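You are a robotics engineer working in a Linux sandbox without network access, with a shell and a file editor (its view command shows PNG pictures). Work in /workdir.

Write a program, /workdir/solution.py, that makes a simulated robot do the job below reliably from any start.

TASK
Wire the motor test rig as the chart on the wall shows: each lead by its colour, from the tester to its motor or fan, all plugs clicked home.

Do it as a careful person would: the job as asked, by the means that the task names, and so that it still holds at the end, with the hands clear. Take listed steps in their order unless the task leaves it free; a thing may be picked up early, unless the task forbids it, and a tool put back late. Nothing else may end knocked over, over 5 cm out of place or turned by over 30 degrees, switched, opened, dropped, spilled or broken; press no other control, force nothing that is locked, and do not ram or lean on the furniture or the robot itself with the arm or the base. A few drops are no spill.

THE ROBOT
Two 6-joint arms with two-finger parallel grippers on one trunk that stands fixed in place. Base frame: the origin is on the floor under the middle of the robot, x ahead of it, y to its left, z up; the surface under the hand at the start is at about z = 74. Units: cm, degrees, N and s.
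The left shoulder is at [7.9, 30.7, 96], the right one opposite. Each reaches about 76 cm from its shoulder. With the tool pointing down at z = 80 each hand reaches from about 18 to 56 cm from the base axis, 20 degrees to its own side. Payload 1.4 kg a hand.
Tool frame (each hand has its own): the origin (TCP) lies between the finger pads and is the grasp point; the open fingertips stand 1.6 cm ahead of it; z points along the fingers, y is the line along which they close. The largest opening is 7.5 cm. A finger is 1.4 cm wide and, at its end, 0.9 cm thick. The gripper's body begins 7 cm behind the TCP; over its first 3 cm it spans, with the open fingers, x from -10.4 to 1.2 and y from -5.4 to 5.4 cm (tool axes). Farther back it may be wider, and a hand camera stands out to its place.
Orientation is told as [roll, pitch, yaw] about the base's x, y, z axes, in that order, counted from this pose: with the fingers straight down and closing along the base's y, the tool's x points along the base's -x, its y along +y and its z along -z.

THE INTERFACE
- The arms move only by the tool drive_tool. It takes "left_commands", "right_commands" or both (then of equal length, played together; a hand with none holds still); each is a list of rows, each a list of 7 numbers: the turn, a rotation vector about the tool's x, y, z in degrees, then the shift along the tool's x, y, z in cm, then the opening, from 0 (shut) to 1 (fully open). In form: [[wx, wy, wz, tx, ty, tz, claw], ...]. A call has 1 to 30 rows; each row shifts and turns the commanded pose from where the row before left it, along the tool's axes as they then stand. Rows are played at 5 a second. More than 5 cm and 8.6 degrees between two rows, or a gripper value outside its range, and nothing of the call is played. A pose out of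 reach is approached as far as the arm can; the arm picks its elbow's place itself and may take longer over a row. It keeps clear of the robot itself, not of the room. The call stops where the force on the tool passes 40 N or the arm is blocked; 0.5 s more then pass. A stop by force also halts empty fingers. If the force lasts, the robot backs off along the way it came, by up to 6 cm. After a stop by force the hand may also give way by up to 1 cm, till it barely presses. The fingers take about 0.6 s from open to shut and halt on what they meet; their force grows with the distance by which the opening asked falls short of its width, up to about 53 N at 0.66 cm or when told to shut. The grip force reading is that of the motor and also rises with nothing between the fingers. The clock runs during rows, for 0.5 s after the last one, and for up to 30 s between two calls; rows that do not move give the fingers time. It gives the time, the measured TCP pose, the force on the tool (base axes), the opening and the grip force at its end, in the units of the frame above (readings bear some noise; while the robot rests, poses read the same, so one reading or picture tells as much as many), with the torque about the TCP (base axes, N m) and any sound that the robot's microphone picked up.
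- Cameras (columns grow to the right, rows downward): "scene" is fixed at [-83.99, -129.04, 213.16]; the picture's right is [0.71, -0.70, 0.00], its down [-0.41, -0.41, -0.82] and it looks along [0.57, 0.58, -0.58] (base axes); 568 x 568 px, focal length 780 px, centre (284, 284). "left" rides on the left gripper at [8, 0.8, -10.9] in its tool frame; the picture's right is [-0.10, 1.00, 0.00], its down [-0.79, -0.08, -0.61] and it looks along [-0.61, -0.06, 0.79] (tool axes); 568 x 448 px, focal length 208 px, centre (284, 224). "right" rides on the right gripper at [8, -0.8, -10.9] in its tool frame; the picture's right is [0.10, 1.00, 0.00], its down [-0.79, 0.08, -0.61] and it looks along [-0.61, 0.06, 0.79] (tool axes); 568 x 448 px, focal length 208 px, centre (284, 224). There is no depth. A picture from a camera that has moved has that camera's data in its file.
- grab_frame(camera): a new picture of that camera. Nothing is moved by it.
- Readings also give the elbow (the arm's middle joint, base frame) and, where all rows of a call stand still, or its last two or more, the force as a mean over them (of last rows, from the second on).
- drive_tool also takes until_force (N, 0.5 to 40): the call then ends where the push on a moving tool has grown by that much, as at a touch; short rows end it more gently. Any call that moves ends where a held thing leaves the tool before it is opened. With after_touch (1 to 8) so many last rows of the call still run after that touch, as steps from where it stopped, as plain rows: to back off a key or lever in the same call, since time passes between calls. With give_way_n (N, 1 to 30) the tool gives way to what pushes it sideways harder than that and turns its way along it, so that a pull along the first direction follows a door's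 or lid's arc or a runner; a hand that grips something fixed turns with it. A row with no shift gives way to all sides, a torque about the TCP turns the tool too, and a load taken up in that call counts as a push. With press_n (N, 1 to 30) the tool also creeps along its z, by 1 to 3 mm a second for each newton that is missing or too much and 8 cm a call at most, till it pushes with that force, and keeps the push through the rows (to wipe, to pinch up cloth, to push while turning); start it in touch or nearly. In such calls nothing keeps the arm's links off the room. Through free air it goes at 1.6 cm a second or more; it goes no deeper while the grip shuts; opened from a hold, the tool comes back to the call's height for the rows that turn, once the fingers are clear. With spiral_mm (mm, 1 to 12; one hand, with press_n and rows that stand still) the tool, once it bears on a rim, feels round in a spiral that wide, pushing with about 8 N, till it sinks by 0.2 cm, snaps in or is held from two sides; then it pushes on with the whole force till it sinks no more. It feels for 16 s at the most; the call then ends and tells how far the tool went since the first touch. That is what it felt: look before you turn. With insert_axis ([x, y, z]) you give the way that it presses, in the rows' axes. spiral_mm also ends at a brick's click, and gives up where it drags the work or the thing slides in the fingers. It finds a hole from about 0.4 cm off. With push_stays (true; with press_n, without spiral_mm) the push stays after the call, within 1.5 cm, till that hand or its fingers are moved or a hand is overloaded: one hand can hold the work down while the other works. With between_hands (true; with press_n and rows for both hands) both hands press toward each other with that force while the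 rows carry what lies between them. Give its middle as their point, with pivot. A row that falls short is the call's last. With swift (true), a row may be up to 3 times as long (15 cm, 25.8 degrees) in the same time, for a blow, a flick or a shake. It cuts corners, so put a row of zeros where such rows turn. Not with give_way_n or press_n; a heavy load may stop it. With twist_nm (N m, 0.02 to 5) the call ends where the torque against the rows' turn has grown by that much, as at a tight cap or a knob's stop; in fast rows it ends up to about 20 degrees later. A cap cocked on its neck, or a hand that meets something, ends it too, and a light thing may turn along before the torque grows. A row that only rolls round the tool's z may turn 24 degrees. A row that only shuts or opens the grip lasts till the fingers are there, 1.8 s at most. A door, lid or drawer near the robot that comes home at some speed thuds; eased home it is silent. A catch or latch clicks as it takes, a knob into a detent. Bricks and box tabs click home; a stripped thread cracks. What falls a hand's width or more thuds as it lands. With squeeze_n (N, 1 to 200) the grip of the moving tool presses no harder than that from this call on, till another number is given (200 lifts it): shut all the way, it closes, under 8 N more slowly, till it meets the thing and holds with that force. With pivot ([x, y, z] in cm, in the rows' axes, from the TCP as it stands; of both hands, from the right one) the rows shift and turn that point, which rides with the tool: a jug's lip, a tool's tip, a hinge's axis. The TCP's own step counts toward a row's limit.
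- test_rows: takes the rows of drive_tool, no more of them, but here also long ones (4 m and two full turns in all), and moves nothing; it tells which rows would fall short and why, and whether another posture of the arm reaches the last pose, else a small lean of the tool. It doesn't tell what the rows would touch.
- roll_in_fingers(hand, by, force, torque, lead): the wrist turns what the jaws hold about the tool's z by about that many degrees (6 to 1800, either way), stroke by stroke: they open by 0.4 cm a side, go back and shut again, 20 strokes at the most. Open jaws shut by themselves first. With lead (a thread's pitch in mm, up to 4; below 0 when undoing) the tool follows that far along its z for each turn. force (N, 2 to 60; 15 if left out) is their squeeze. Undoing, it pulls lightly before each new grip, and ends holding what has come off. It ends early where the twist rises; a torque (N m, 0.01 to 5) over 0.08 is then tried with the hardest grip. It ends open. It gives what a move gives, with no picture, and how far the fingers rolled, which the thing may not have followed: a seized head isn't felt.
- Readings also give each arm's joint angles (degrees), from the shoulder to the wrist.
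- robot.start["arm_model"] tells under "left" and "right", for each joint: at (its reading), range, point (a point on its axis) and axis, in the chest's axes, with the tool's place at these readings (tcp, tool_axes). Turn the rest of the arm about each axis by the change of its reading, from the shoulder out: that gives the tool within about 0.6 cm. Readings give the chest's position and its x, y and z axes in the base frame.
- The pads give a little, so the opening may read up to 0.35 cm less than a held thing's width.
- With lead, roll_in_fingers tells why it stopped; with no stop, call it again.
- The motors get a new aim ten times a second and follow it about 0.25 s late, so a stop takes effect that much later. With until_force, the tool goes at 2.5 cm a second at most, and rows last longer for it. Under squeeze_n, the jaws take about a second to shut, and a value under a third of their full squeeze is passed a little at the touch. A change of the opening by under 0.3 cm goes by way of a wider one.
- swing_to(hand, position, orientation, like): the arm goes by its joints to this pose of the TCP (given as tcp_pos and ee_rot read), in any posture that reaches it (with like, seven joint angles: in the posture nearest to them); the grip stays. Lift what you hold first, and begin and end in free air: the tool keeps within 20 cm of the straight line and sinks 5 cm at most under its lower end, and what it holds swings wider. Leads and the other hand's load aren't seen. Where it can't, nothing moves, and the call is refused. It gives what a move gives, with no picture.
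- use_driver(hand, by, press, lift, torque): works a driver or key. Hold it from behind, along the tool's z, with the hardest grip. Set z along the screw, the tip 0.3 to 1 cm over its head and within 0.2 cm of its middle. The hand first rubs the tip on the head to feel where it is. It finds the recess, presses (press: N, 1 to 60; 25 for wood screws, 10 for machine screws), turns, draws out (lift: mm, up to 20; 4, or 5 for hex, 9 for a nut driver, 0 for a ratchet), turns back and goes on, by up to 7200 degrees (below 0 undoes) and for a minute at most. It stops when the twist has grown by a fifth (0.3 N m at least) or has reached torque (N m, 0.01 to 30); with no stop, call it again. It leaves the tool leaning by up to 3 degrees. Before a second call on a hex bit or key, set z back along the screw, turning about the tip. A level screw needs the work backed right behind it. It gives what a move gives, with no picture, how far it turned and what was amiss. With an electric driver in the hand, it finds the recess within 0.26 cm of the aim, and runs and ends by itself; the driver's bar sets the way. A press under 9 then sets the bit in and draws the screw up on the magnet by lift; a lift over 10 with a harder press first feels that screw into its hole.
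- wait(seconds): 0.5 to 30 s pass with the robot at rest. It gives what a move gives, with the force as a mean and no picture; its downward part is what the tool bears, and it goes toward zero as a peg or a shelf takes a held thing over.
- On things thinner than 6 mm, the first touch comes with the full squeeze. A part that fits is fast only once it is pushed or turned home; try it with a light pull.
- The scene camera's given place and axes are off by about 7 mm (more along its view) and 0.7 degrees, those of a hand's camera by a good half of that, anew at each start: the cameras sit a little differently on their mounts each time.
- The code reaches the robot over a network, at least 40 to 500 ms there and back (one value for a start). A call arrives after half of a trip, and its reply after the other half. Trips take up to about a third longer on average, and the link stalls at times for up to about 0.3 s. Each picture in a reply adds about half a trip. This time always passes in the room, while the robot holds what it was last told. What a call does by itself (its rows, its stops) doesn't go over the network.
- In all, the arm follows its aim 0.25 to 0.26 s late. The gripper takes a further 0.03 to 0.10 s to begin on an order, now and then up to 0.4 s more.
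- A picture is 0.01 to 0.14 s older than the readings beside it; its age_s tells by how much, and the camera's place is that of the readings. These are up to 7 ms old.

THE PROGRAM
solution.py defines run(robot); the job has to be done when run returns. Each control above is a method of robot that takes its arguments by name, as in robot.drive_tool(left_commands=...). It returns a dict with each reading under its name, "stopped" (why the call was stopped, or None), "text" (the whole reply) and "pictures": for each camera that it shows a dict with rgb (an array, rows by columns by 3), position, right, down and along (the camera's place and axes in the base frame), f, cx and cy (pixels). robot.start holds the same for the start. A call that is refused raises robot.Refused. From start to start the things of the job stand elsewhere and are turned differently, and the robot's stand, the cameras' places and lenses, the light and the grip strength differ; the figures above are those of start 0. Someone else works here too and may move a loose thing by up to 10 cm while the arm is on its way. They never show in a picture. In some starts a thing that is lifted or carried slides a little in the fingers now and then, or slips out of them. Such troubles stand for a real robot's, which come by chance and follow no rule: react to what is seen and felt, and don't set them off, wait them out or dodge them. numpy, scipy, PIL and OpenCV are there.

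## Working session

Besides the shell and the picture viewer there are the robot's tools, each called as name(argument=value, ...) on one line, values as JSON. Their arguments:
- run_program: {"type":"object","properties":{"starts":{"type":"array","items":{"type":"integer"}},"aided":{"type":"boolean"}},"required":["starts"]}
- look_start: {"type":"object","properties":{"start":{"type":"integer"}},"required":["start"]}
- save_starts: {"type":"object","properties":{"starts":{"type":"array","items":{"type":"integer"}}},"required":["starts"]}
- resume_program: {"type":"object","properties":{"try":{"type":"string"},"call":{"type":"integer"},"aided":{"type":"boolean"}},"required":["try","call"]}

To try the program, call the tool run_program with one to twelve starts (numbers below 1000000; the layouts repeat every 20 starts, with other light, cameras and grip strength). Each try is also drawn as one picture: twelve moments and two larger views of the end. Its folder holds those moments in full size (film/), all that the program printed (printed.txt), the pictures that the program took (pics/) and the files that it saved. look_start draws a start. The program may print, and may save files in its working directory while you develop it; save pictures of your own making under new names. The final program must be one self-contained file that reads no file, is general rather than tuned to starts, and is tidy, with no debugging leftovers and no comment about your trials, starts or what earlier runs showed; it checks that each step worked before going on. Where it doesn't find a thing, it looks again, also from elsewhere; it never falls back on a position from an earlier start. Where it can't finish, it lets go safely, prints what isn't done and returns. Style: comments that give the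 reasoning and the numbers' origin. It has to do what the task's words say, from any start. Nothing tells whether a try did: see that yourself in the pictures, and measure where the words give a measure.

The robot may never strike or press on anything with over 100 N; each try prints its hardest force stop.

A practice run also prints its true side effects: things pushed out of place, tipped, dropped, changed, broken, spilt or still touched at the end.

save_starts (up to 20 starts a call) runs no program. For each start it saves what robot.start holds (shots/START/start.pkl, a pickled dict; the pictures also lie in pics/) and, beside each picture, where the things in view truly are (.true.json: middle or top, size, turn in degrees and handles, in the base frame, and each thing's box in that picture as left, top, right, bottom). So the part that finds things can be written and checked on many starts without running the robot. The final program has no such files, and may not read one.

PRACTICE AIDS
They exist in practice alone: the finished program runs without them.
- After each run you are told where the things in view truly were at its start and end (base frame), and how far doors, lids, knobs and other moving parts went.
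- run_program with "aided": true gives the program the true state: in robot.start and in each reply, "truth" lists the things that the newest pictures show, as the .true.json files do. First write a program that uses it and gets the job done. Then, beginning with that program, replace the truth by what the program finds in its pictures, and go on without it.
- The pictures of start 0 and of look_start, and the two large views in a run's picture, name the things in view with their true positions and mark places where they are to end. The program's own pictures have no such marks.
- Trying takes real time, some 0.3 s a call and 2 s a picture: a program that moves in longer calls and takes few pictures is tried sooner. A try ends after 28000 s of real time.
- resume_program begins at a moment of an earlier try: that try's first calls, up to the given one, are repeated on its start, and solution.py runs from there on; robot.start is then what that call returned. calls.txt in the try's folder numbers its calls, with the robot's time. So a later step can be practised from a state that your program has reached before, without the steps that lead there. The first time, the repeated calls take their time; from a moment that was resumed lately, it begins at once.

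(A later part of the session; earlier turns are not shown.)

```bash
                                               grasp.tool(at_socket(socket, -NOSE[0]))):
                    return self.plug_in(grasp, socket)
                if not socket and grasp.arm.can_go(*way):
                    self.setbacks[colour] += 0.5
                    return self.shift(grasp, views)
        raise Setback("no plug is within reach")

    def inspect(self):
        """Looks at all sockets from above. Tells whether each still has its plug."""
        return True

    def run(self):
        self.begin()
        self.survey(COLOURS)
        while True:
            colour = self.next_colour()
            if colour is None:
                if self.inspect():
                    return
                continue
            try:
                self.work_on(colour)
            except Setback as setback:
                print(f"{colour} lead: {setback}")
                self.setbacks[colour] += 1
                self.let_go(self.active)

    def finish(self):
        for arm in sorted(self.arms, key=lambda arm: arm is not self.active):
            self.let_go(arm)
            self.station(arm, PARKED)


def run(robot):
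    job = Job(robot)
    try:
        job.run()
    except (Setback, robot.Refused) as reason:
        print(f"Stopped: {reason}")
    job.finish()
    left = [f"{end} {channel}" for end, channel in SOCKETS if (end, channel) not in job.filled]
    print("Not plugged in: " + ", ".join(left) if left else "All ten plugs are clicked home.")
E
python3 - <<'E'
s=open('/workdir/src/a_vision.py').read()
a=s.index("    plugs.sort(key=lambda plug: -plug.score)"); b=s.index("def follow_plug")
s=s[:a]+'''    return distinct(plugs, 1.4)


def distinct(plugs, apart):
    """The plugs by falling score, without those that repeat a better one."""
    plugs = sorted(plugs, key=lambda plug: -plug.score)
    return [plug for k, plug in enumerate(plugs)
            if all(np.linalg.norm(plug.place - better.place) > apart for better in plugs[:k])]


'''+s[b:]
open('/workdir/src/a_vision.py','w').write(s)
E
cat > src/dev.py <<'E'


# ---- development only ----
import pickle, time, traceback
np.set_printoptions(suppress=True, linewidth=200, precision=2)
LOG = []
class Spy:
    def __init__(s, robot): s.r = robot; s.start = robot.start; s.Refused = robot.Refused; s.n = 0; s.truth = robot.start.get('truth'); s.t=0
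    def __getattr__(s, name):
        f = getattr(s.r, name)
        def call(**kw):
            s.n += 1
            r = f(**kw)
            if r.get('truth') and name == 'grab_frame': s.truth = r['truth']
            s.t = r.get('t', s.t)
            extra = [l for l in r['text'].split('\n') if not l.startswith(('left_', 'right_', 'chest', 't:', 'taken', 'left joints allow', 'right joints allow', 'every row'))]
            if extra: print('   #%d' % s.n, 'TEST' * (name == 'test_rows'), ' | '.join(extra)[:110 if name == 'test_rows' else 330])
            LOG.append(dict(n=s.n, name=name, kw=kw, r={k: v for k, v in r.items() if k != 'pictures'}))
            return r
        return call
def show(T): return '%s %s' % (T[:3, 3].round(2), Rotation.from_matrix(T[:3, :3]).as_euler('xyz', degrees=True).round(1))
JOB = [None]
def tp(colour, near):
    job = JOB[0]; robot = job.arms[0].robot
    c = [(np.linalg.norm(apply(inv(job.estimate.rig), t['centre']) - near), t) for t in robot.truth or [] if t['name'] == colour + ' plug']
    if not c: return ''
    t = min(c, key=lambda a: a[0])[1]
    return 'TRUE %s yaw %.0f tilt %s' % (t['centre'], t['yaw'] + 90 - job.estimate.x[3], t.get('tilt'))
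def fmt(a):
    if isinstance(a, Grasp): return '<%s %s lean %s back %.1f turn %s>' % (a.arm.side, fmt(a.plug), a.lean, a.back, a.turn)
    if isinstance(a, Plug): return '%s %s s%.2f' % (a.colour, show(a.T), a.score)
    if isinstance(a, Arm): return a.side
    if isinstance(a, View): return ''
    if isinstance(a, np.ndarray) and a.shape == (4, 4): return show(a)
    if isinstance(a, list): return '[%d]' % len(a) if a and isinstance(a[0], View) else '[' + ', '.join(map(fmt, a)) + ']'
    return str(a)
def trace(cls, name, before=False, after=None):
    f = getattr(cls, name)
    def g(self, *a, **k):
        robot = JOB[0].arms[0].robot
        if before: print('#%d t%.0f %s' % (robot.n, robot.t, name), *map(fmt, a))
        r = f(self, *a, **k)
        if after: print('  #%d %s ->' % (robot.n, name), after(self, r, *a))
        return r
    setattr(cls, name, g)
_look = Arm.look
def look(self, *a, **k):
    before = self.tool
    v = _look(self, *a, **k)
    LOG[-1].update(side=self.side, cam=v.cam, tool=self.tool, mount=self.mount, width=self.width, x=self.estimate.x.copy(), located=v.located, filled=set(a[0]), held=k.get('held'))
    d = to_step(inv(before) @ self.tool); R = before[:3, :3]
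    if not v.located or np.abs(d[:3]).max() > .35: print('   #%d look %s %s tool' % (self.robot.n, self.side[0], 'ok' if v.located else 'NOT LOCATED'), show(self.tool @ DOWN), 'corr', R @ d[:3], (R @ d[3:]).round(1))
    return v
Arm.look = look
_follow = follow_plug
def follow_plug(view, plug, spread):
    r = _follow(view, plug, spread); a = JOB[0].active
    LOG[-1].update(prior=plug.T, colour=plug.colour, found=r and r.T)
    print('   #%d follow' % a.robot.n, fmt(r), r and 'share %.2f rel %s' % (colour_share(view, r.colour, r.T), apply(inv(level(r.T)), a.tool[:3, 3])), tp(plug.colour, plug.place))
    return r
GR = hold(PLUGGING_LEAN, PLUGGING_BACK, LOW)
trace(Job, 'begin', after=lambda s, r: (s.chart, s.estimate.x[:4]))
trace(Job, 'survey', after=lambda s, r, cs: '%d views ' % len(r) + ' | '.join(fmt(p) + ' ' + tp(p.colour, p.place) for c in cs for p in s.loose[c]))
trace(Job, 'plug_in', True); trace(Job, 'shift', True); trace(Job, 'press_again', True, lambda s, r, *a: r)
trace(Job, 'pick', after=lambda s, r, g: 'held %s width %s' % (show(hold(g.lean, g.back, LOW) @ r), g.arm.width))
trace(Job, 'landing', after=lambda s, r, a, c, held, *_: r is not None and show(r @ held))
trace(Job, 'check_hold', after=lambda s, r, a, c, h: 'held %s plug %s %s' % (show(GR @ r), show(a.tool @ r), tp(c, (a.tool @ r)[:3, 3])))
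trace(Job, 'seat', after=lambda s, r, a, socket, held: '%s tip %s' % (r, apply(a.tool @ held, (TIP, 0, 0)) - (0, SOCKETS[socket][0], 0)))
trace(Arm, 'calibrate', after=lambda s, r: (s.calibrated, to_step(inv(s.given_mount) @ s.mount)))
_init = Job.__init__
def init(self, robot): JOB[0] = self; _init(self, robot)
Job.__init__ = init
_run = run
def run(robot):
    t = time.time()
    try: _run(Spy(robot))
    finally:
        pickle.dump(LOG, open('log.pkl', 'wb')); print('rig', JOB[0].estimate.x[:4], 'real %.0f cpu %.0f' % (time.time() - t, time.process_time()))
        print('\n' * 1500)
E
cat > mk.sh <<'E'
#!/bin/bash
cd /workdir
if [ "$1" = final ]; then cat src/a_vision.py src/b_arm.py src/c_job.py > solution.py; else cat src/a_vision.py src/b_arm.py src/c_job.py src/dev.py $1 > solution.py; fi
python3 -m pyflakes solution.py 2>/dev/null; python3 -c "import solution"
E
chmod +x mk.sh; ./mk.sh; sed -i "/print('\\\\n' \* 1500)/d" src/dev.py; ./mk.sh; tail -5 solution.py
cat > c7.py <<'E'
exec(open('src/a_vision.py').read()); exec(open('src/b_arm.py').read())
from dv import *
import glob
for run in ('005_start1','006_start1','007_start1'):
  L=load(run)
  for side in ('left','right'):
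    pics=sorted(glob.glob(f'runs/{run}/pics/*_{side}.png'))[1:]
    G=[l for l in L if l['name']=='grab_frame' and l['kw']['camera']==side]
    for f,g in list(zip(pics,G))[:6]:
        if not g.get('located'): continue
        v=View(dict(rgb=np.array(Image.open(f).convert('RGB')),f=207.9,cx=284,cy=224),g['cam']); tool=g['tool']
        for s in (1, -1): v.cover(apply(tool, (np.array(FINGER_HULL) + (0, g['width'] / 2, 0)) * (1, s, 1)))
        v.cover(apply(tool,PALM_HULL))
        print(f,v.eye.round(0),read_chart(v))
E
python3 c7.py
```

```text
def run(robot):
    t = time.time()
    try: _run(Spy(robot))
    finally:
        pickle.dump(LOG, open('log.pkl', 'wb')); print('rig', JOB[0].estimate.x[:4], 'real %.0f cpu %.0f' % (time.time() - t, time.process_time()))
runs/005_start1/pics/007_right.png [-31. -14.  22.] None
runs/005_start1/pics/009_right.png [-25. -13.  21.] None
runs/005_start1/pics/013_right.png [-19. -20.   4.] None
runs/005_start1/pics/015_right.png [-19. -20.   2.] None
runs/005_start1/pics/018_right.png [-19. -20.   1.] None
runs/006_start1/pics/015_left.png [-26.  20.  17.] None
runs/006_start1/pics/018_left.png [-8. 22. 11.] None
runs/006_start1/pics/025_left.png [-8. 22. 12.] None
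runs/006_start1/pics/032_left.png [-8. 22. 12.] None
runs/006_start1/pics/039_left.png [-8. 22. 12.] None
runs/006_start1/pics/007_right.png [-31. -14.  22.] None
runs/006_start1/pics/009_right.png [-24. -11.  13.] None
runs/006_start1/pics/021_right.png [-18.  -6.   4.] None
runs/006_start1/pics/024_right.png [-16.  -6.   4.] None
runs/006_start1/pics/028_right.png [-18.  -6.   6.] None
runs/007_start1/pics/037_left.png [-26.  21.  17.] None
runs/007_start1/pics/039_left.png [-8. 14. 10.] None
runs/007_start1/pics/059_left.png [-8. 14. 10.] None
runs/007_start1/pics/067_left.png [-8. 14. 10.] None
runs/007_start1/pics/075_left.png [-8. 14. 10.] None
runs/007_start1/pics/007_right.png [-31. -14.  22.] None
runs/007_start1/pics/009_right.png [-24. -13.  21.] None
runs/007_start1/pics/014_right.png [-20. -28.   3.] None
runs/007_start1/pics/016_right.png [-20. -28.  -1.] None
runs/007_start1/pics/020_right.png [-20. -28.   1.] None
```

```bash
cd /workdir && wc -l src/*.py && cat src/a_vision.py
```

```text
  658 src/a_vision.py
  261 src/b_arm.py
  456 src/c_job.py
   78 src/dev.py
 1453 total
import itertools
from collections import Counter, namedtuple
from functools import lru_cache

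import cv2
import numpy as np
from scipy import ndimage
from scipy.spatial import ConvexHull
from scipy.spatial.transform import Rotation

# --------------------------------------------------------------------------
# Poses: 4 x 4 matrices, cm and degrees. "Rig frame": the origin is the middle
# of the tester's Z socket, x goes into the sockets, y to the left, z up.
# --------------------------------------------------------------------------


def pose(xyz=(0, 0, 0), roll=0.0, pitch=0.0, yaw=0.0):
    T = np.eye(4)
    T[:3, :3] = Rotation.from_euler("xyz", [roll, pitch, yaw], degrees=True).as_matrix()
    T[:3, 3] = xyz
    return T


def from_step(step):
    """The pose for a shift (cm) and a rotation vector (degrees)."""
    T = np.eye(4)
    T[:3, :3] = cv2.Rodrigues(np.radians(np.asarray(step[3:], float)))[0]
    T[:3, 3] = step[:3]
    return T


def to_step(T):
    return np.r_[T[:3, 3], Rotation.from_matrix(T[:3, :3]).as_rotvec(degrees=True)]


def inv(T):
    out = np.eye(4)
    out[:3, :3] = T[:3, :3].T
    out[:3, 3] = -T[:3, 3] @ T[:3, :3]
    return out


def apply(T, points):
    return np.asarray(points, float) @ T[:3, :3].T + T[:3, 3]


def shifted(T, xyz):
    return pose(xyz) @ T


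def heading(T):
    return np.degrees(np.arctan2(T[1, 0], T[0, 0]))


def level(T):
    return pose(T[:3, 3], yaw=heading(T))


def dip(T):
    """By how many degrees the x axis points down."""
    return -np.degrees(np.arcsin(T[2, 0]))


def wrap(degrees):
    return (degrees + 180) % 360 - 180


def jacobian(function, x, h=1e-3):
    at = function(x)
    return at, np.array([(function(x + d) - at) / h for d in np.eye(len(x)) * h]).T


def ramp(value, zero, one):
    return np.clip((value - zero) / (one - zero), 0, 1)


DOWN = pose(pitch=180)  # the tool's axes at ee_rot = [0, 0, 0]

# --------------------------------------------------------------------------
# The things of the job
# --------------------------------------------------------------------------

CHANNELS = ("X", "Y", "Z", "E", "FAN")  # the chart's rows, from the top
COLOURS = ("red", "green", "blue", "yellow", "white")

# The rig is one rigid unit. All ten sockets lie in its front plane (x = 0) at
# one height; these are their y, and the cap height of the label over each.
SOCKETS = {
    ("tester", "X"): (7.41, 1.60), ("tester", "Y"): (3.70, 1.60), ("tester", "Z"): (0.0, 1.60),
    ("tester", "E"): (-3.70, 1.60), ("tester", "FAN"): (-7.41, 1.06),
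    ("load", "X"): (22.24, 1.79), ("load", "Y"): (14.78, 1.79), ("load", "Z"): (-14.76, 1.86),
    ("load", "E"): (-21.31, 1.86), ("load", "FAN"): (-27.87, 1.41),
}
LABEL_Z = 2.26  # the labels' middle over the sockets' middle
MAT_Z = -4.05   # the mat that the leads lie on
RIG_TOP = 3.7   # the top of the tester and of the motors' plates
WALL_X = 18.0   # the wall with the chart; only the scale of the chart's picture depends on it

# A plug, in its own frame (x toward the nose, origin in the body's middle).
BODY = (2.2, 1.6, 1.2)
NOSE = (0.8, 1.1, 0.6)
BOOT = 0.9      # the black cone behind the body

# The labels' bold sans letters as outlines, in hundredths of their height.
GLYPHS = {
    "X": [[(74, 0), (49, 40), (23, 0), (1, 0), (36, 53), (4, 100), (26, 100), (49, 65), (71, 100),
           (93, 100), (62, 53), (96, 0)]],
    "Y": [[(59, 41), (59, 0), (38, 0), (38, 41), (2, 100), (24, 100), (48, 58), (73, 100), (95, 100)]],
    "Z": [[(85, 0), (4, 0), (4, 15), (58, 84), (10, 84), (10, 100), (82, 100), (82, 85), (28, 16), (85, 16)]],
    "E": [[(10, 0), (10, 100), (88, 100), (88, 84), (31, 84), (31, 59), (84, 59), (84, 43), (31, 43),
           (31, 16), (91, 16), (91, 0)]],
    "FAN": [[(31, 84), (31, 53), (82, 53), (82, 37), (31, 37), (31, 0), (10, 0), (10, 100), (83, 100), (83, 84)],
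            [(161, 0), (152, 26), (114, 26), (105, 0), (84, 0), (121, 100), (146, 100), (182, 0)],
            [(133, 85), (119, 41), (148, 41)],
            [(256, 0), (214, 75), (214, 0), (195, 0), (195, 100), (219, 100), (262, 25), (262, 100),
             (281, 100), (281, 0)]],
}

# The right hand's open fingers as its camera sees their outline (tool frame);
# the left hand is its mirror image.
FINGER_OUTLINE = [
    [(0.65, 6.21, -5.99), (0.61, 3.68, 1.33)],
    [(0.45, 3.75, 1.46), (-0.72, 3.70, 1.28), (-4.30, 3.91, -2.72)],
    [(0.34, -6.20, -6.78), (0.47, -6.11, -4.98), (0.53, -4.47, -1.20), (0.47, -4.02, 1.58)],
    [(0.32, -3.75, 1.67), (-1.01, -3.70, 0.99), (-3.83, -3.84, -2.34)],
]
# A hull round one finger (y counted outward from its pad) and round the palm.
FINGER_HULL = [(0.55, 0, 1.7), (-0.9, 0, 1.5), (0.55, 0.35, 1.7), (-0.9, 0.35, 1.5), (0.6, 2.45, -4.9),
               (1.0, 0, -6.8), (-8.0, 0, -6.8), (1.0, 2.6, -6.8), (-8.0, 2.6, -6.8)]
PALM_HULL = list(itertools.product((-10.4, 1.3), (-5.6, 5.6), (-14.0, -6.4)))
OPENING = 7.5


class Solid:
    """A convex body: its corners, faces and edges."""

    def __init__(self, corners, creased=True):
        self.corners = np.array(corners, float)
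        hull = ConvexHull(self.corners)
        self.faces = hull.equations
        self.creased = creased
        self.edges = [(*np.delete(triangle, k), i, j)
                      for i, (triangle, neighbours) in enumerate(zip(hull.simplices, hull.neighbors))
                      for k, j in enumerate(neighbours)
                      if j > i and self.faces[i, :3] @ self.faces[j, :3] < 0.9999]

    def hides(self, points, eye):
        a = points @ self.faces[:, :3].T + self.faces[:, 3]
        b = self.faces[:, :3] @ eye + self.faces[:, 3]
        t = a / np.where(abs(a - b) < 1e-9, 1e-9, a - b)
        return np.where(a > b, t, 0).max(1).clip(0) < np.where(a < b, t, 1).min(1).clip(None, 1) - 1e-4


def block(x0, x1, width, height):
    return Solid(list(itertools.product((x0, x1), (-width / 2, width / 2), (-height / 2, height / 2))))


def cone(x0, r0, x1, r1):
    return Solid([(x, r * np.cos(a), r * np.sin(a)) for x, r in ((x0, r0), (x1, r1))
                  for a in np.arange(12) * np.pi / 6], creased=False)


HALF = BODY[0] / 2
TIP = HALF + NOSE[0]
LYING_Z = MAT_Z + BODY[2] / 2
# The body's rounded edges draw its outline in, most where it meets its own shadow.
PLUG_PARTS = (block(-HALF + 0.01, HALF - 0.01, BODY[1] - 0.03, BODY[2] - 0.1),
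              block(HALF, TIP, NOSE[1], NOSE[2]),
              cone(-HALF, 0.37, -HALF - BOOT, 0.26))
PLUG_CORNERS = np.vstack([part.corners for part in PLUG_PARTS])
PLUG_ROOM = block(-HALF - 0.15, TIP + 0.15, BODY[1] + 0.3, BODY[2] + 0.3)
CABLE_START = cone(-HALF - BOOT, 0.3, -HALF - BOOT - 3, 0.5)  # widens, as the cable may bend

# --------------------------------------------------------------------------
# Pictures
# --------------------------------------------------------------------------


class View:
    """A hand camera's picture and that camera's pose `cam` in the rig frame."""

    def __init__(self, picture, cam):
        self.rgb = np.asarray(picture["rgb"])
        self.f = picture["f"]
        self.centre = np.array([picture["cx"], picture["cy"]]) - 0.5
        self.cam = cam
        self.grey = self.rgb.astype(np.float32).mean(2)
        # The root evens out the contrast of edges in light and in shade.
        self.even = np.sqrt(self.rgb.astype(np.float32) * 255)
        self.free = np.ones(self.grey.shape, np.uint8)  # 0 where the hand is in the way
        self.located = False
        self._likeness = None

    @property
    def eye(self):
        return self.cam[:3, 3]

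    def depth(self, points):
        return (np.asarray(points) - self.eye) @ self.cam[:3, 2]

    def pixels(self, points, cam=None):
        cam = self.cam if cam is None else cam
        c = (np.asarray(points) - cam[:3, 3]) @ cam[:3, :3]
        return c[..., :2] / np.maximum(c[..., 2:], 1e-2) * self.f + self.centre

    def inside(self, uv, margin=2):
        h, w = self.grey.shape
        return (uv > margin).all(-1) & (uv < (w - 1 - margin, h - 1 - margin)).all(-1)

    def on_plane(self, uv, axis, level, cam=None):
        """Where the rays through these pixels meet the plane point[axis] = level."""
        cam = self.cam if cam is None else cam
        uv = np.asarray(uv, float)
        rays = np.concatenate([(uv - self.centre) / self.f, np.ones(uv.shape[:-1] + (1,))], -1) @ cam[:3, :3].T
        along = rays[..., axis:axis + 1]
        return cam[:3, 3] + rays * (level - cam[axis, 3]) / np.where(abs(along) < 1e-6, 1e-6, along)

    def cover(self, points, margin=2):
        hull = cv2.convexHull(self.pixels(points).round().astype(np.int32))
        cv2.fillConvexPoly(self.free, hull, 0)
        cv2.polylines(self.free, [hull], True, 0, 2 * margin)

    def sample(self, image, uv, how=cv2.INTER_CUBIC):
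        uv = np.clip(uv, -1e4, 1e4).astype(np.float32)
        return cv2.remap(image, uv[..., 0], uv[..., 1], how, borderMode=cv2.BORDER_REPLICATE)

    def front_patch(self, middle, shape, pitch):
        """A square-on picture of the rig's front plane, and which of it is seen."""
        y, z = np.meshgrid(middle[1] - (np.arange(shape[1]) - (shape[1] - 1) / 2) * pitch,
                           middle[2] - (np.arange(shape[0]) - (shape[0] - 1) / 2) * pitch)
        uv = self.pixels(np.stack([0 * y, y, z], -1))
        return self.sample(self.grey, uv), self.inside(uv) & (self.sample(self.free, uv, cv2.INTER_NEAREST) > 0)

    def front_pixel_size(self, middle):
        spans = self.pixels(middle + np.array([[0, 0.1, 0], [0, 0, 0.1]])) - self.pixels(middle)
        return 0.1 / np.sqrt(abs(np.linalg.det(spans)) + 1e-6)

    @property
    def likeness(self):
        """For each lead colour, and for "dark", how much each pixel looks like it (0 to 1).

        Colours go by ratios of channels, which shade leaves alone; the limits lie between
        the leads' dyes and the nearest other thing (the wooden board, the blue-grey mat).
        White and dark go by the brightness against the surroundings."""
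        if self._likeness is None:
            rgb = self.rgb.astype(np.float32) + 4
            r, g, b = cv2.split(rgb)
            low, high = rgb.min(2), rgb.max(2)

            def around(a):
                small = cv2.resize(a, None, fx=0.25, fy=0.25, interpolation=cv2.INTER_AREA)
                return cv2.resize(cv2.medianBlur(small.clip(1, 255).astype(np.uint8), 25), a.shape[::-1])

            self._likeness = {
                "red": ramp(1 - np.maximum(g, b) / r, 0.4, 0.6),
                "green": ramp(1 - np.maximum(r, b) / g, 0.1, 0.25),
                "blue": ramp(1 - np.maximum(r, g) / b, 0.24, 0.4),
                "yellow": ramp(1 - b / np.minimum(r, g), 0.42, 0.65) * ramp(g / r, 0.55, 0.65),
                "white": ramp(low / around(low), 1.15, 1.5) * ramp(low / high, 0.6, 0.7),
                "dark": ramp(high / around(high), 0.75, 0.5),
            }
        return self._likeness


def robust_fit(misses, start, spread, weights, scale, group=1):
    """Least squares with a prior (zero mean, covariance `spread`) in which misses beyond
    `scale` count less and less. Gives the result, its covariance and each miss's weight."""
    x, prior = np.array(start, float), np.linalg.inv(spread)
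    trust = np.ones(len(weights))
    for round_ in range(5):
        r, J = jacobian(misses, x)
        if round_:
            trust = np.repeat(1 / (1 + (r.reshape(-1, group) ** 2).sum(1) / scale ** 2), group)
        w = weights * trust
        information = J.T @ (J * w[:, None]) + prior
        x -= np.linalg.solve(information, J.T @ (w * r) + prior @ x)
    return x, np.linalg.inv(information), trust[::group]


def find_edges(view, ends, reach):
    """For short lines in the picture, the nearest strong edge within `reach` pixels across
    each: a point on it, the line's normal and how clear the edge is (0 to 1)."""
    along = ends[:, 1] - ends[:, 0]
    normal = along[:, ::-1] * [1, -1] / np.linalg.norm(along, axis=1, keepdims=True)
    across = np.arange(-reach - 1, reach + 1.01, 0.5)
    uv = (ends[:, None, None, 0] + np.linspace(0, 1, 5)[:, None, None] * along[:, None, None]
          + across[:, None] * normal[:, None, None])
    profile = view.sample(view.even, uv.reshape(-1, len(across), 2)).reshape(len(ends), 5, -1, 3).mean(1)
    slope = np.linalg.norm(profile[:, 2:] - profile[:, :-2], axis=2)
    across, mid = across[2:-2], slope[:, 1:-1]
    score = ((mid >= slope[:, :-2]) & (mid >= slope[:, 2:])) * np.sqrt(mid) * np.exp(-0.5 * (across / reach) ** 2)
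    k, i = score.argmax(1), np.arange(len(ends))
    a, b, c = slope[i, k], slope[i, k + 1], slope[i, k + 2]
    offset = np.clip(across[k] + 0.25 * (a - c) / np.minimum(a - 2 * b + c, -1e-6), -reach, reach)
    clear = b / (b + 8) * (score.max(1) > 0) * view.inside(ends.mean(1))  # 8: a few times the grain
    return ends.mean(1) + normal * offset[:, None], normal, clear


def split(a, b, count):
    """An edge in `count` pieces, without its ends, where other edges blur in."""
    t = np.linspace(0.08, 0.92, count + 1)[:, None]
    points = np.asarray(a) * (1 - t) + np.asarray(b) * t
    return np.stack([points[:-1], points[1:]], 1)


# --------------------------------------------------------------------------
# Where the camera is: on the hand (by the fingers), to the rig (by the labels)
# --------------------------------------------------------------------------


def find_mount(view, mirror):
    """The camera's true pose in the tool frame from the open fingers' outline, or None.
    Here view.cam is the given pose in the tool frame."""
    given = view.cam
    lines = [np.array(line) * [1, mirror, 1] for line in FINGER_OUTLINE]
    pieces = np.vstack([split(a, b, max(2, int(np.linalg.norm(view.pixels(a) - view.pixels(b)) / 7)))
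                        for line in lines for a, b in zip(line, line[1:])])
    middles = pieces.mean(1)
    along = np.diff(view.pixels(pieces), axis=1)[:, 0]
    normal = along[:, ::-1] * [1, -1] / np.linalg.norm(along, axis=1, keepdims=True)
    smooth = cv2.GaussianBlur(view.even.mean(2), (0, 0), 1.2)
    slopes = np.dstack([cv2.Sobel(smooth, -1, 1, 0), cv2.Sobel(smooth, -1, 0, 1)]) / 8
    # The mount is off by some 4 mm: try shifts up to three times that.
    shifts = np.array(list(itertools.product(np.arange(-1.2, 1.21, 0.08), repeat=3)))
    found = view.sample(slopes, view.pixels(middles - shifts[:, None]), cv2.INTER_LINEAR)
    best = shifts[np.minimum(abs((found * normal).sum(2)), 6).mean(1).argmax()]
    x = np.r_[best @ given[:3, :3], 0, 0, 0]
    for reach in (3, 2, 1.5):
        uv, normal, clear = find_edges(view, view.pixels(pieces, given @ from_step(x)), reach)
        x, _, trust = robust_fit(lambda s: ((view.pixels(middles, given @ from_step(s)) - uv) * normal).sum(1),
                                 x, np.diag([0.35] * 3 + [0.3] * 3) ** 2, clear / 0.5 ** 2, 0.8)
< truncated lines 338-379 >
...l there and its drawing, blurred to match."""
    middle = np.array([0, SOCKETS[socket][0], PART_Z[part]])
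    if view.depth(middle) < 4 or not view.inside(view.pixels(middle)):
        return None
    size = view.front_pixel_size(middle)
    return middle, size, drawing(socket, part, round(float(np.clip(softness * size, 0.03, 0.3)), 2))


def rough_marks(view, reach):
    """Each label's best match within `reach` cm of where it is expected, as
    (pixel, true place, weight), without those that disagree with most others."""
    found = []
    for socket in SOCKETS:
        seen = print_at(view, socket, "both", 0.9)
        if seen is None:
            continue
        middle, _, model = seen
        model, pitch = model[::2, ::2], 2 * PRINT_PITCH
        n = int(reach / pitch)
        patch, _ = view.front_patch(middle, np.add(model.shape, 2 * n), pitch)
        _, match, _, (j, i) = cv2.minMaxLoc(cv2.matchTemplate(patch, model, cv2.TM_CCOEFF_NORMED))
        if match > 0.6:
            found.append((middle, np.array([0, n - j, n - i]) * pitch))
    # A wrong camera pose shifts the labels by an amount that changes evenly along the rig.
    agreed = []
    for (m0, d0), (m1, d1) in itertools.combinations(found, 2):
        slope = (d1 - d0) / (m1[1] - m0[1])
        fits = [(m, d) for m, d in found if np.linalg.norm(d0 + slope * (m[1] - m0[1]) - d) < 0.4 + 0.15 * reach]
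        if np.linalg.norm(slope) < 0.1 + 0.03 * reach and len(fits) > len(agreed):
            agreed = fits
    return [(view.pixels(m + d), m, np.eye(2) / 0.15) for m, d in agreed]


def exact_marks(view, filled):
    """The same to a fraction of a pixel, for each label and empty socket: the patch is
    explained by the drawing, its slopes (the shift), its blur and an uneven light."""
    marks = []
    for socket, part in itertools.product(SOCKETS, ("label", "mouth")):
        seen = None if part == "mouth" and socket in filled else print_at(view, socket, part, 0.65)
        if seen is None:
            continue
        middle, size, model = seen
        patch, ok = view.front_patch(middle, model.shape, PRINT_PITCH)
        if ok.mean() < 0.3 or model[ok].std() < 0.5 * model.std():
            continue
        down, right = np.gradient(model, PRINT_PITCH)
        rows, columns = np.indices(model.shape) * PRINT_PITCH
        A = np.stack([model, right, down, cv2.Laplacian(model, -1), 1 + 0 * model, rows, columns], -1)[ok]
        w = np.ones(len(A))
        for _ in range(3):
            normal = A.T @ (A * w[:, None]) + 1e-6 * np.eye(7)
            x = np.linalg.solve(normal, A.T @ (patch[ok] * w))
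            rest = patch[ok] - A @ x
            w = 1 / (1 + (rest / (3.7 * np.median(abs(rest)) + 0.03 * abs(x[0]) + 1e-3)) ** 2)
        if x[0] <= 0 or (A[:, :3] @ x[:3]).std() < 1.3 * rest.std():
            continue  # covered by a cable, or drowned in a reflection
        # Some six camera pixels share their noise; a twelfth of a pixel remains at best.
        spread = (np.linalg.inv(normal)[1:3, 1:3] * 6 * (rest.std() / x[0] * size / PRINT_PITCH) ** 2
                  + np.eye(2) * (size / 12) ** 2)
        marks.append((view.pixels(middle + [0, *x[1:3] / x[0]]), middle,
                      np.linalg.cholesky(np.linalg.inv(spread)).T))
    return marks


def locate(view, spread, reach, filled=(), start=(0,) * 6):
    """Corrects view.cam by the rig's labels. `spread` is the covariance of its error.
    Gives the correction, its covariance and the number of marks that agree, or None."""
    expected, x = view.cam, np.array(start, float)
    stages = [lambda r=r: rough_marks(view, r) for r in ([reach, 1.0] if reach > 1 else [reach])]
    for stage in stages + [lambda: exact_marks(view, filled)] * 3:
        view.cam = expected @ from_step(x)
        marks = stage()
        if len(marks) < 2:
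            continue
        uv, places, weights = map(np.array, zip(*marks))

        def misses(step):
            off = view.on_plane(uv, 0, 0.0, expected @ from_step(step)) - places
            return np.einsum("nij,nj->ni", weights, off[:, 1:]).ravel()

        x, left, trust = robust_fit(misses, x, spread, np.ones(2 * len(marks)), 2.5, group=2)
    agreeing = int((trust > 0.4).sum()) if len(marks) >= 2 else 0
    view.located = agreeing >= 3 and agreeing >= 0.6 * len(marks)
    view.cam = expected @ from_step(x) if view.located else expected
    return (x, left, agreeing) if view.located else None


# --------------------------------------------------------------------------
# Plugs
# --------------------------------------------------------------------------


def plug_edges(view, T):
    """The pieces of a plug's edges that show from this camera, in the plug's frame."""
    eye, seen = apply(inv(T), view.eye), []
    for part in PLUG_PARTS:
        facing = part.faces[:, :3] @ eye + part.faces[:, 3] > 0
        pieces = [np.zeros((0, 2, 3))]
        for a, b, i, j in part.edges:
            if facing[i] != facing[j] or (facing[i] and part.creased):
                length = np.linalg.norm(np.diff(view.pixels(apply(T, part.corners[[a, b]])), axis=0))
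                # A crease shows at the middle of the rounding, inside the sharp corner.
                inward = 0.025 * (part.faces[i, :3] + part.faces[j, :3]) * (facing[i] == facing[j])
                if length > 1.5:
                    pieces.append(split(*(part.corners[[a, b]] - inward), int(np.clip(round(length / 4), 1, 12))))
        pieces = np.vstack(pieces)
        for other in PLUG_PARTS + (CABLE_START,):
            if other is not part:
                pieces = pieces[~(other.hides(pieces[:, 0], eye) | other.hides(pieces[:, 1], eye))]
        seen.append(pieces)
    return np.vstack(seen)


def fit_plug(view, T, spread, start=(0,) * 6):
    """Moves a plug's pose till its edges lie on the picture's. `spread` tells how far it
    may go (cm and degrees, own axes). Gives the pose and the share of edges that fit."""
    x = np.array(start, float)
    for reach in (2.5, 2, 1.5):
        now = T @ from_step(x)
        pieces = plug_edges(view, now)
        if len(pieces) < 6:
            return T, 0.0
        uv, normal, clear = find_edges(view, view.pixels(apply(now, pieces)), reach)
        middles = pieces.mean(1)
        x, _, trust = robust_fit(lambda s: ((view.pixels(apply(T @ from_step(s), middles)) - uv) * normal).sum(1),
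                                 x, np.diag(np.square(spread)), clear / 0.4 ** 2, 0.35 * reach)
    return T @ from_step(x), float((clear * trust).mean())


def colour_misfit(view, colour, T, slack=0):
    """How badly the picture shows a body of this colour with a white nose and a black boot
    at pose T (0: perfectly, 1: nothing there), at the best shift within `slack` pixels;
    and the pixel that the plug's middle then has."""
    middle = view.pixels(T[:3, 3])
    ring = 0.3 * view.f / max(view.depth(T[:3, 3]), 3)  # a rim round the plug must be free of it
    half = int(min(np.abs(view.pixels(apply(T, PLUG_CORNERS)) - middle).max() + ring, 90)) + 2
    size, white = 2 * half + 1, 255 * (colour == "white")
    model, weight = np.zeros((3 * size, 3 * size, 3), np.uint8), np.zeros((3 * size, 3 * size), np.uint8)
    body, nose, boot = PLUG_PARTS
    parts = [(nose, (white, 255, 0)), (body, (255, white, 0)), (boot, (0, 0, 255))]
    for part, paint in parts[::-1 if apply(inv(T), view.eye)[0] > 0 else 1]:
        corners = (view.pixels(apply(T, part.corners)) - middle + half + 0.5) * 3 - 0.5
        hull = cv2.convexHull(np.round(corners.clip(-2000, 2000) * 4).astype(np.int32))
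        cv2.fillConvexPoly(model, hull, paint, shift=2)
        cv2.fillConvexPoly(weight, hull, 255, shift=2)
        cv2.polylines(weight, [hull], True, 255, max(1, int(6 * ring)), shift=2)
    model, weight = (cv2.resize(a, (size, size), interpolation=cv2.INTER_AREA).astype(np.float32) / 255
                     for a in (model, weight))
    weight = weight[..., None] * np.float32([1, 0.6, 0.6])
    patch = np.dstack([cv2.getRectSubPix(view.likeness[name], (size + 2 * slack,) * 2, tuple(middle.tolist()))
                       for name in (colour, "white", "dark")])
    misfit = 1 + (cv2.matchTemplate(patch * patch, weight, cv2.TM_CCORR)
                  - 2 * cv2.matchTemplate(patch, weight * model, cv2.TM_CCORR)) / (weight * model * model).sum()
    least, _, at, _ = cv2.minMaxLoc(misfit)
    return least, middle + at - slack


class Plug:
    """A plug as seen: its colour, pose and how well it matched (good from about 0.2 up)."""

    def __init__(self, colour, T, score):
        self.colour, self.T, self.score = colour, T, score

    @property
    def place(self):
        return self.T[:3, 3]

    @property
    def on_side(self):
        return abs(self.T[2, 1]) > abs(self.T[2, 2])


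def find_plugs(view, colour, near=None, within=4.0):
    """The plugs of this colour that lie on the bench, the clearest first."""
    ground = view.on_plane(np.dstack(np.indices(view.grey.shape)[::-1]), 2, LYING_Z)
    depth = view.depth(ground)
    bench = (depth > 3) & (depth < 55) & (ground[..., 0] < 0.5) & (ground[..., 0] > -45) & (view.free > 0)
    # Plugs are where the colour is thicker than a cable (radius 0.2) can be.
    blob = ((view.likeness[colour] > 0.5) & bench).astype(np.uint8)
    radius = cv2.distanceTransform(blob, cv2.DIST_L2, 5) * depth / view.f
    cores, count = ndimage.label(radius > 0.42)
    plugs = []
    for core in (cores == k for k in range(1, count + 1)):
        place = np.average(ground[core], 0, radius[core] ** 4)
        if radius[core].max() > 1.8 or (near is not None and np.linalg.norm((place - near)[:2]) > within):
            continue
        slack, best = int(0.8 * view.f / view.depth(place)) + 1, None
        for roll, height in ((0, BODY[2]), (90, BODY[1])):
            misfit, uv, yaw = min(((*colour_misfit(view, colour, pose(place, roll, 0, yaw), slack), yaw)
                                   for yaw in range(0, 360, 15)), key=lambda tried: tried[0])
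            if misfit > 0.7:
                continue
            T = pose(view.on_plane(uv, 2, MAT_Z + height / 2), roll, 0, yaw)
            T, fit = fit_plug(view, T, [0.6, 0.6, 0.6, 3, 12, 3] if roll else [0.6, 0.6, 0.6, 3, 3, 12])
            plug = Plug(colour, T, fit - colour_misfit(view, colour, T)[0])
            if best is None or plug.score > best.score:
                best = plug
        if best and best.score > 0 and view.inside(view.pixels(best.place), 6):
            plugs.append(best)
    return distinct(plugs, 1.4)


def distinct(plugs, apart):
    """The plugs by falling score, without those that repeat a better one."""
    plugs = sorted(plugs, key=lambda plug: -plug.score)
    return [plug for k, plug in enumerate(plugs)
            if all(np.linalg.norm(plug.place - better.place) > apart for better in plugs[:k])]


def follow_plug(view, plug, spread):
    """A plug that was seen a moment ago, in a new view; None if it is gone."""
    _, uv = colour_misfit(view, plug.colour, plug.T, int(0.6 * view.f / view.depth(plug.place)) + 1)
    ray = np.r_[(uv - view.centre) / view.f, 1]
    centred = shifted(plug.T, apply(view.cam, ray * view.depth(plug.place)) - plug.place)
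    T, fit = max((fit_plug(view, plug.T, spread, to_step(inv(plug.T) @ start)) for start in (plug.T, centred)),
                 key=lambda result: result[1])
    return Plug(plug.colour, T, fit) if fit > 0.3 and colour_share(view, plug.colour, T) > 0.3 else None


def colour_share(view, colour, T):
    """How much of the body's outline at pose T is filled with this colour."""
    inner = np.array(list(itertools.product(np.linspace(-0.42, 0.42, 5), repeat=3))) * BODY
    return view.sample(view.likeness[colour], view.pixels(apply(T, inner))[None], cv2.INTER_LINEAR).mean()


def clutter(views, points, colours=COLOURS, plug=None):
    """The share of these places that leads of these colours take up, by the nearest view that
    shows most of them past the hand and past `plug`; None if none does."""
    for view in sorted(views, key=lambda view: np.linalg.norm(view.eye - points.mean(0))):
        uv = view.pixels(points)[None]
        seen = view.inside(uv) & (view.sample(view.free, uv, cv2.INTER_NEAREST) > 0)
        if seen.mean() > 0.7:
            if plug:
                own = inv(plug.T)
                seen &= ~PLUG_ROOM.hides(apply(own, points), apply(own, view.eye))
            taken = np.max([view.sample(view.likeness[colour], uv, cv2.INTER_LINEAR) for colour in colours], 0)
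            return ((taken > 0.5) & seen).sum() / max(seen.sum(), 0.3 * len(points))
    return None


# --------------------------------------------------------------------------
# The chart
# --------------------------------------------------------------------------


def read_chart(view):
    """The lead colour of each of the chart's rows, or None.

    Each row has a level bar in its lead's colour from the tester's socket to the load of the
    same name. The four dyed bars are found by colour; the white one fills the gap that they
    leave in the even spacing, or else shows as a light line between two dark ones at an end."""
    step = 0.15
    y, z = np.meshgrid(np.arange(40, -40, -step), np.arange(42, -8, -step))
    uv = view.pixels(np.stack([0 * y + WALL_X, y, z], -1))
    seen = view.inside(uv) & (view.sample(view.free, uv, cv2.INTER_NEAREST) > 0)
    seen &= view.on_plane(uv, 0, 0.0)[..., 2] > RIG_TOP  # lower rays show the rig and the leads
    dyed = [colour for colour in COLOURS if colour != "white"]
    bars = np.array([cv2.blur(view.sample(view.likeness[colour], uv, cv2.INTER_LINEAR) * seen, (7, 3))
                     for colour in dyed])
    columns = np.flatnonzero((bars.max(1) > 0.35).all(0))
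    if len(columns) * step < 2:
        return None
    rows = bars.argmax(1)[:, columns]
    middle = np.median(rows, 1)
    gaps = np.diff(np.sort(middle))
    spacing = np.median(gaps)
    if not 2 < spacing * step < 7 or abs(gaps / spacing - np.round(gaps / spacing)).max() > 0.25:
        return None
    slots = np.round((middle - middle.min()) / spacing).astype(int)
    if slots.max() == 3:
        grey, across = view.sample(view.grey, uv), np.round(np.linspace(-0.25, 0.25, 15) * spacing).astype(int)
        line = []
        for slot in (-1, 4):
            at = np.round(rows.mean(0) + (slot - 1.5) * np.ptp(middle) / 3).astype(int) + across[:, None]
            at = at.clip(0, len(grey) - 1)
            if seen[at, columns].all(0).mean() < 0.3:
                return None
            profile = np.median(grey[at, columns][:, seen[at, columns].all(0)], 1)
            line.append(profile[5:10].max() - max(profile[:6].min(), profile[9:].min()))
        if abs(line[0] - line[1]) < 3:
            return None
        slots += line[0] > line[1]
    if slots.max() > 4 or len(set(slots)) < 4:
        return None
    named = dict(zip(slots, dyed))
    return {channel: named.get(slot, "white") for slot, channel in enumerate(CHANNELS)}
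```

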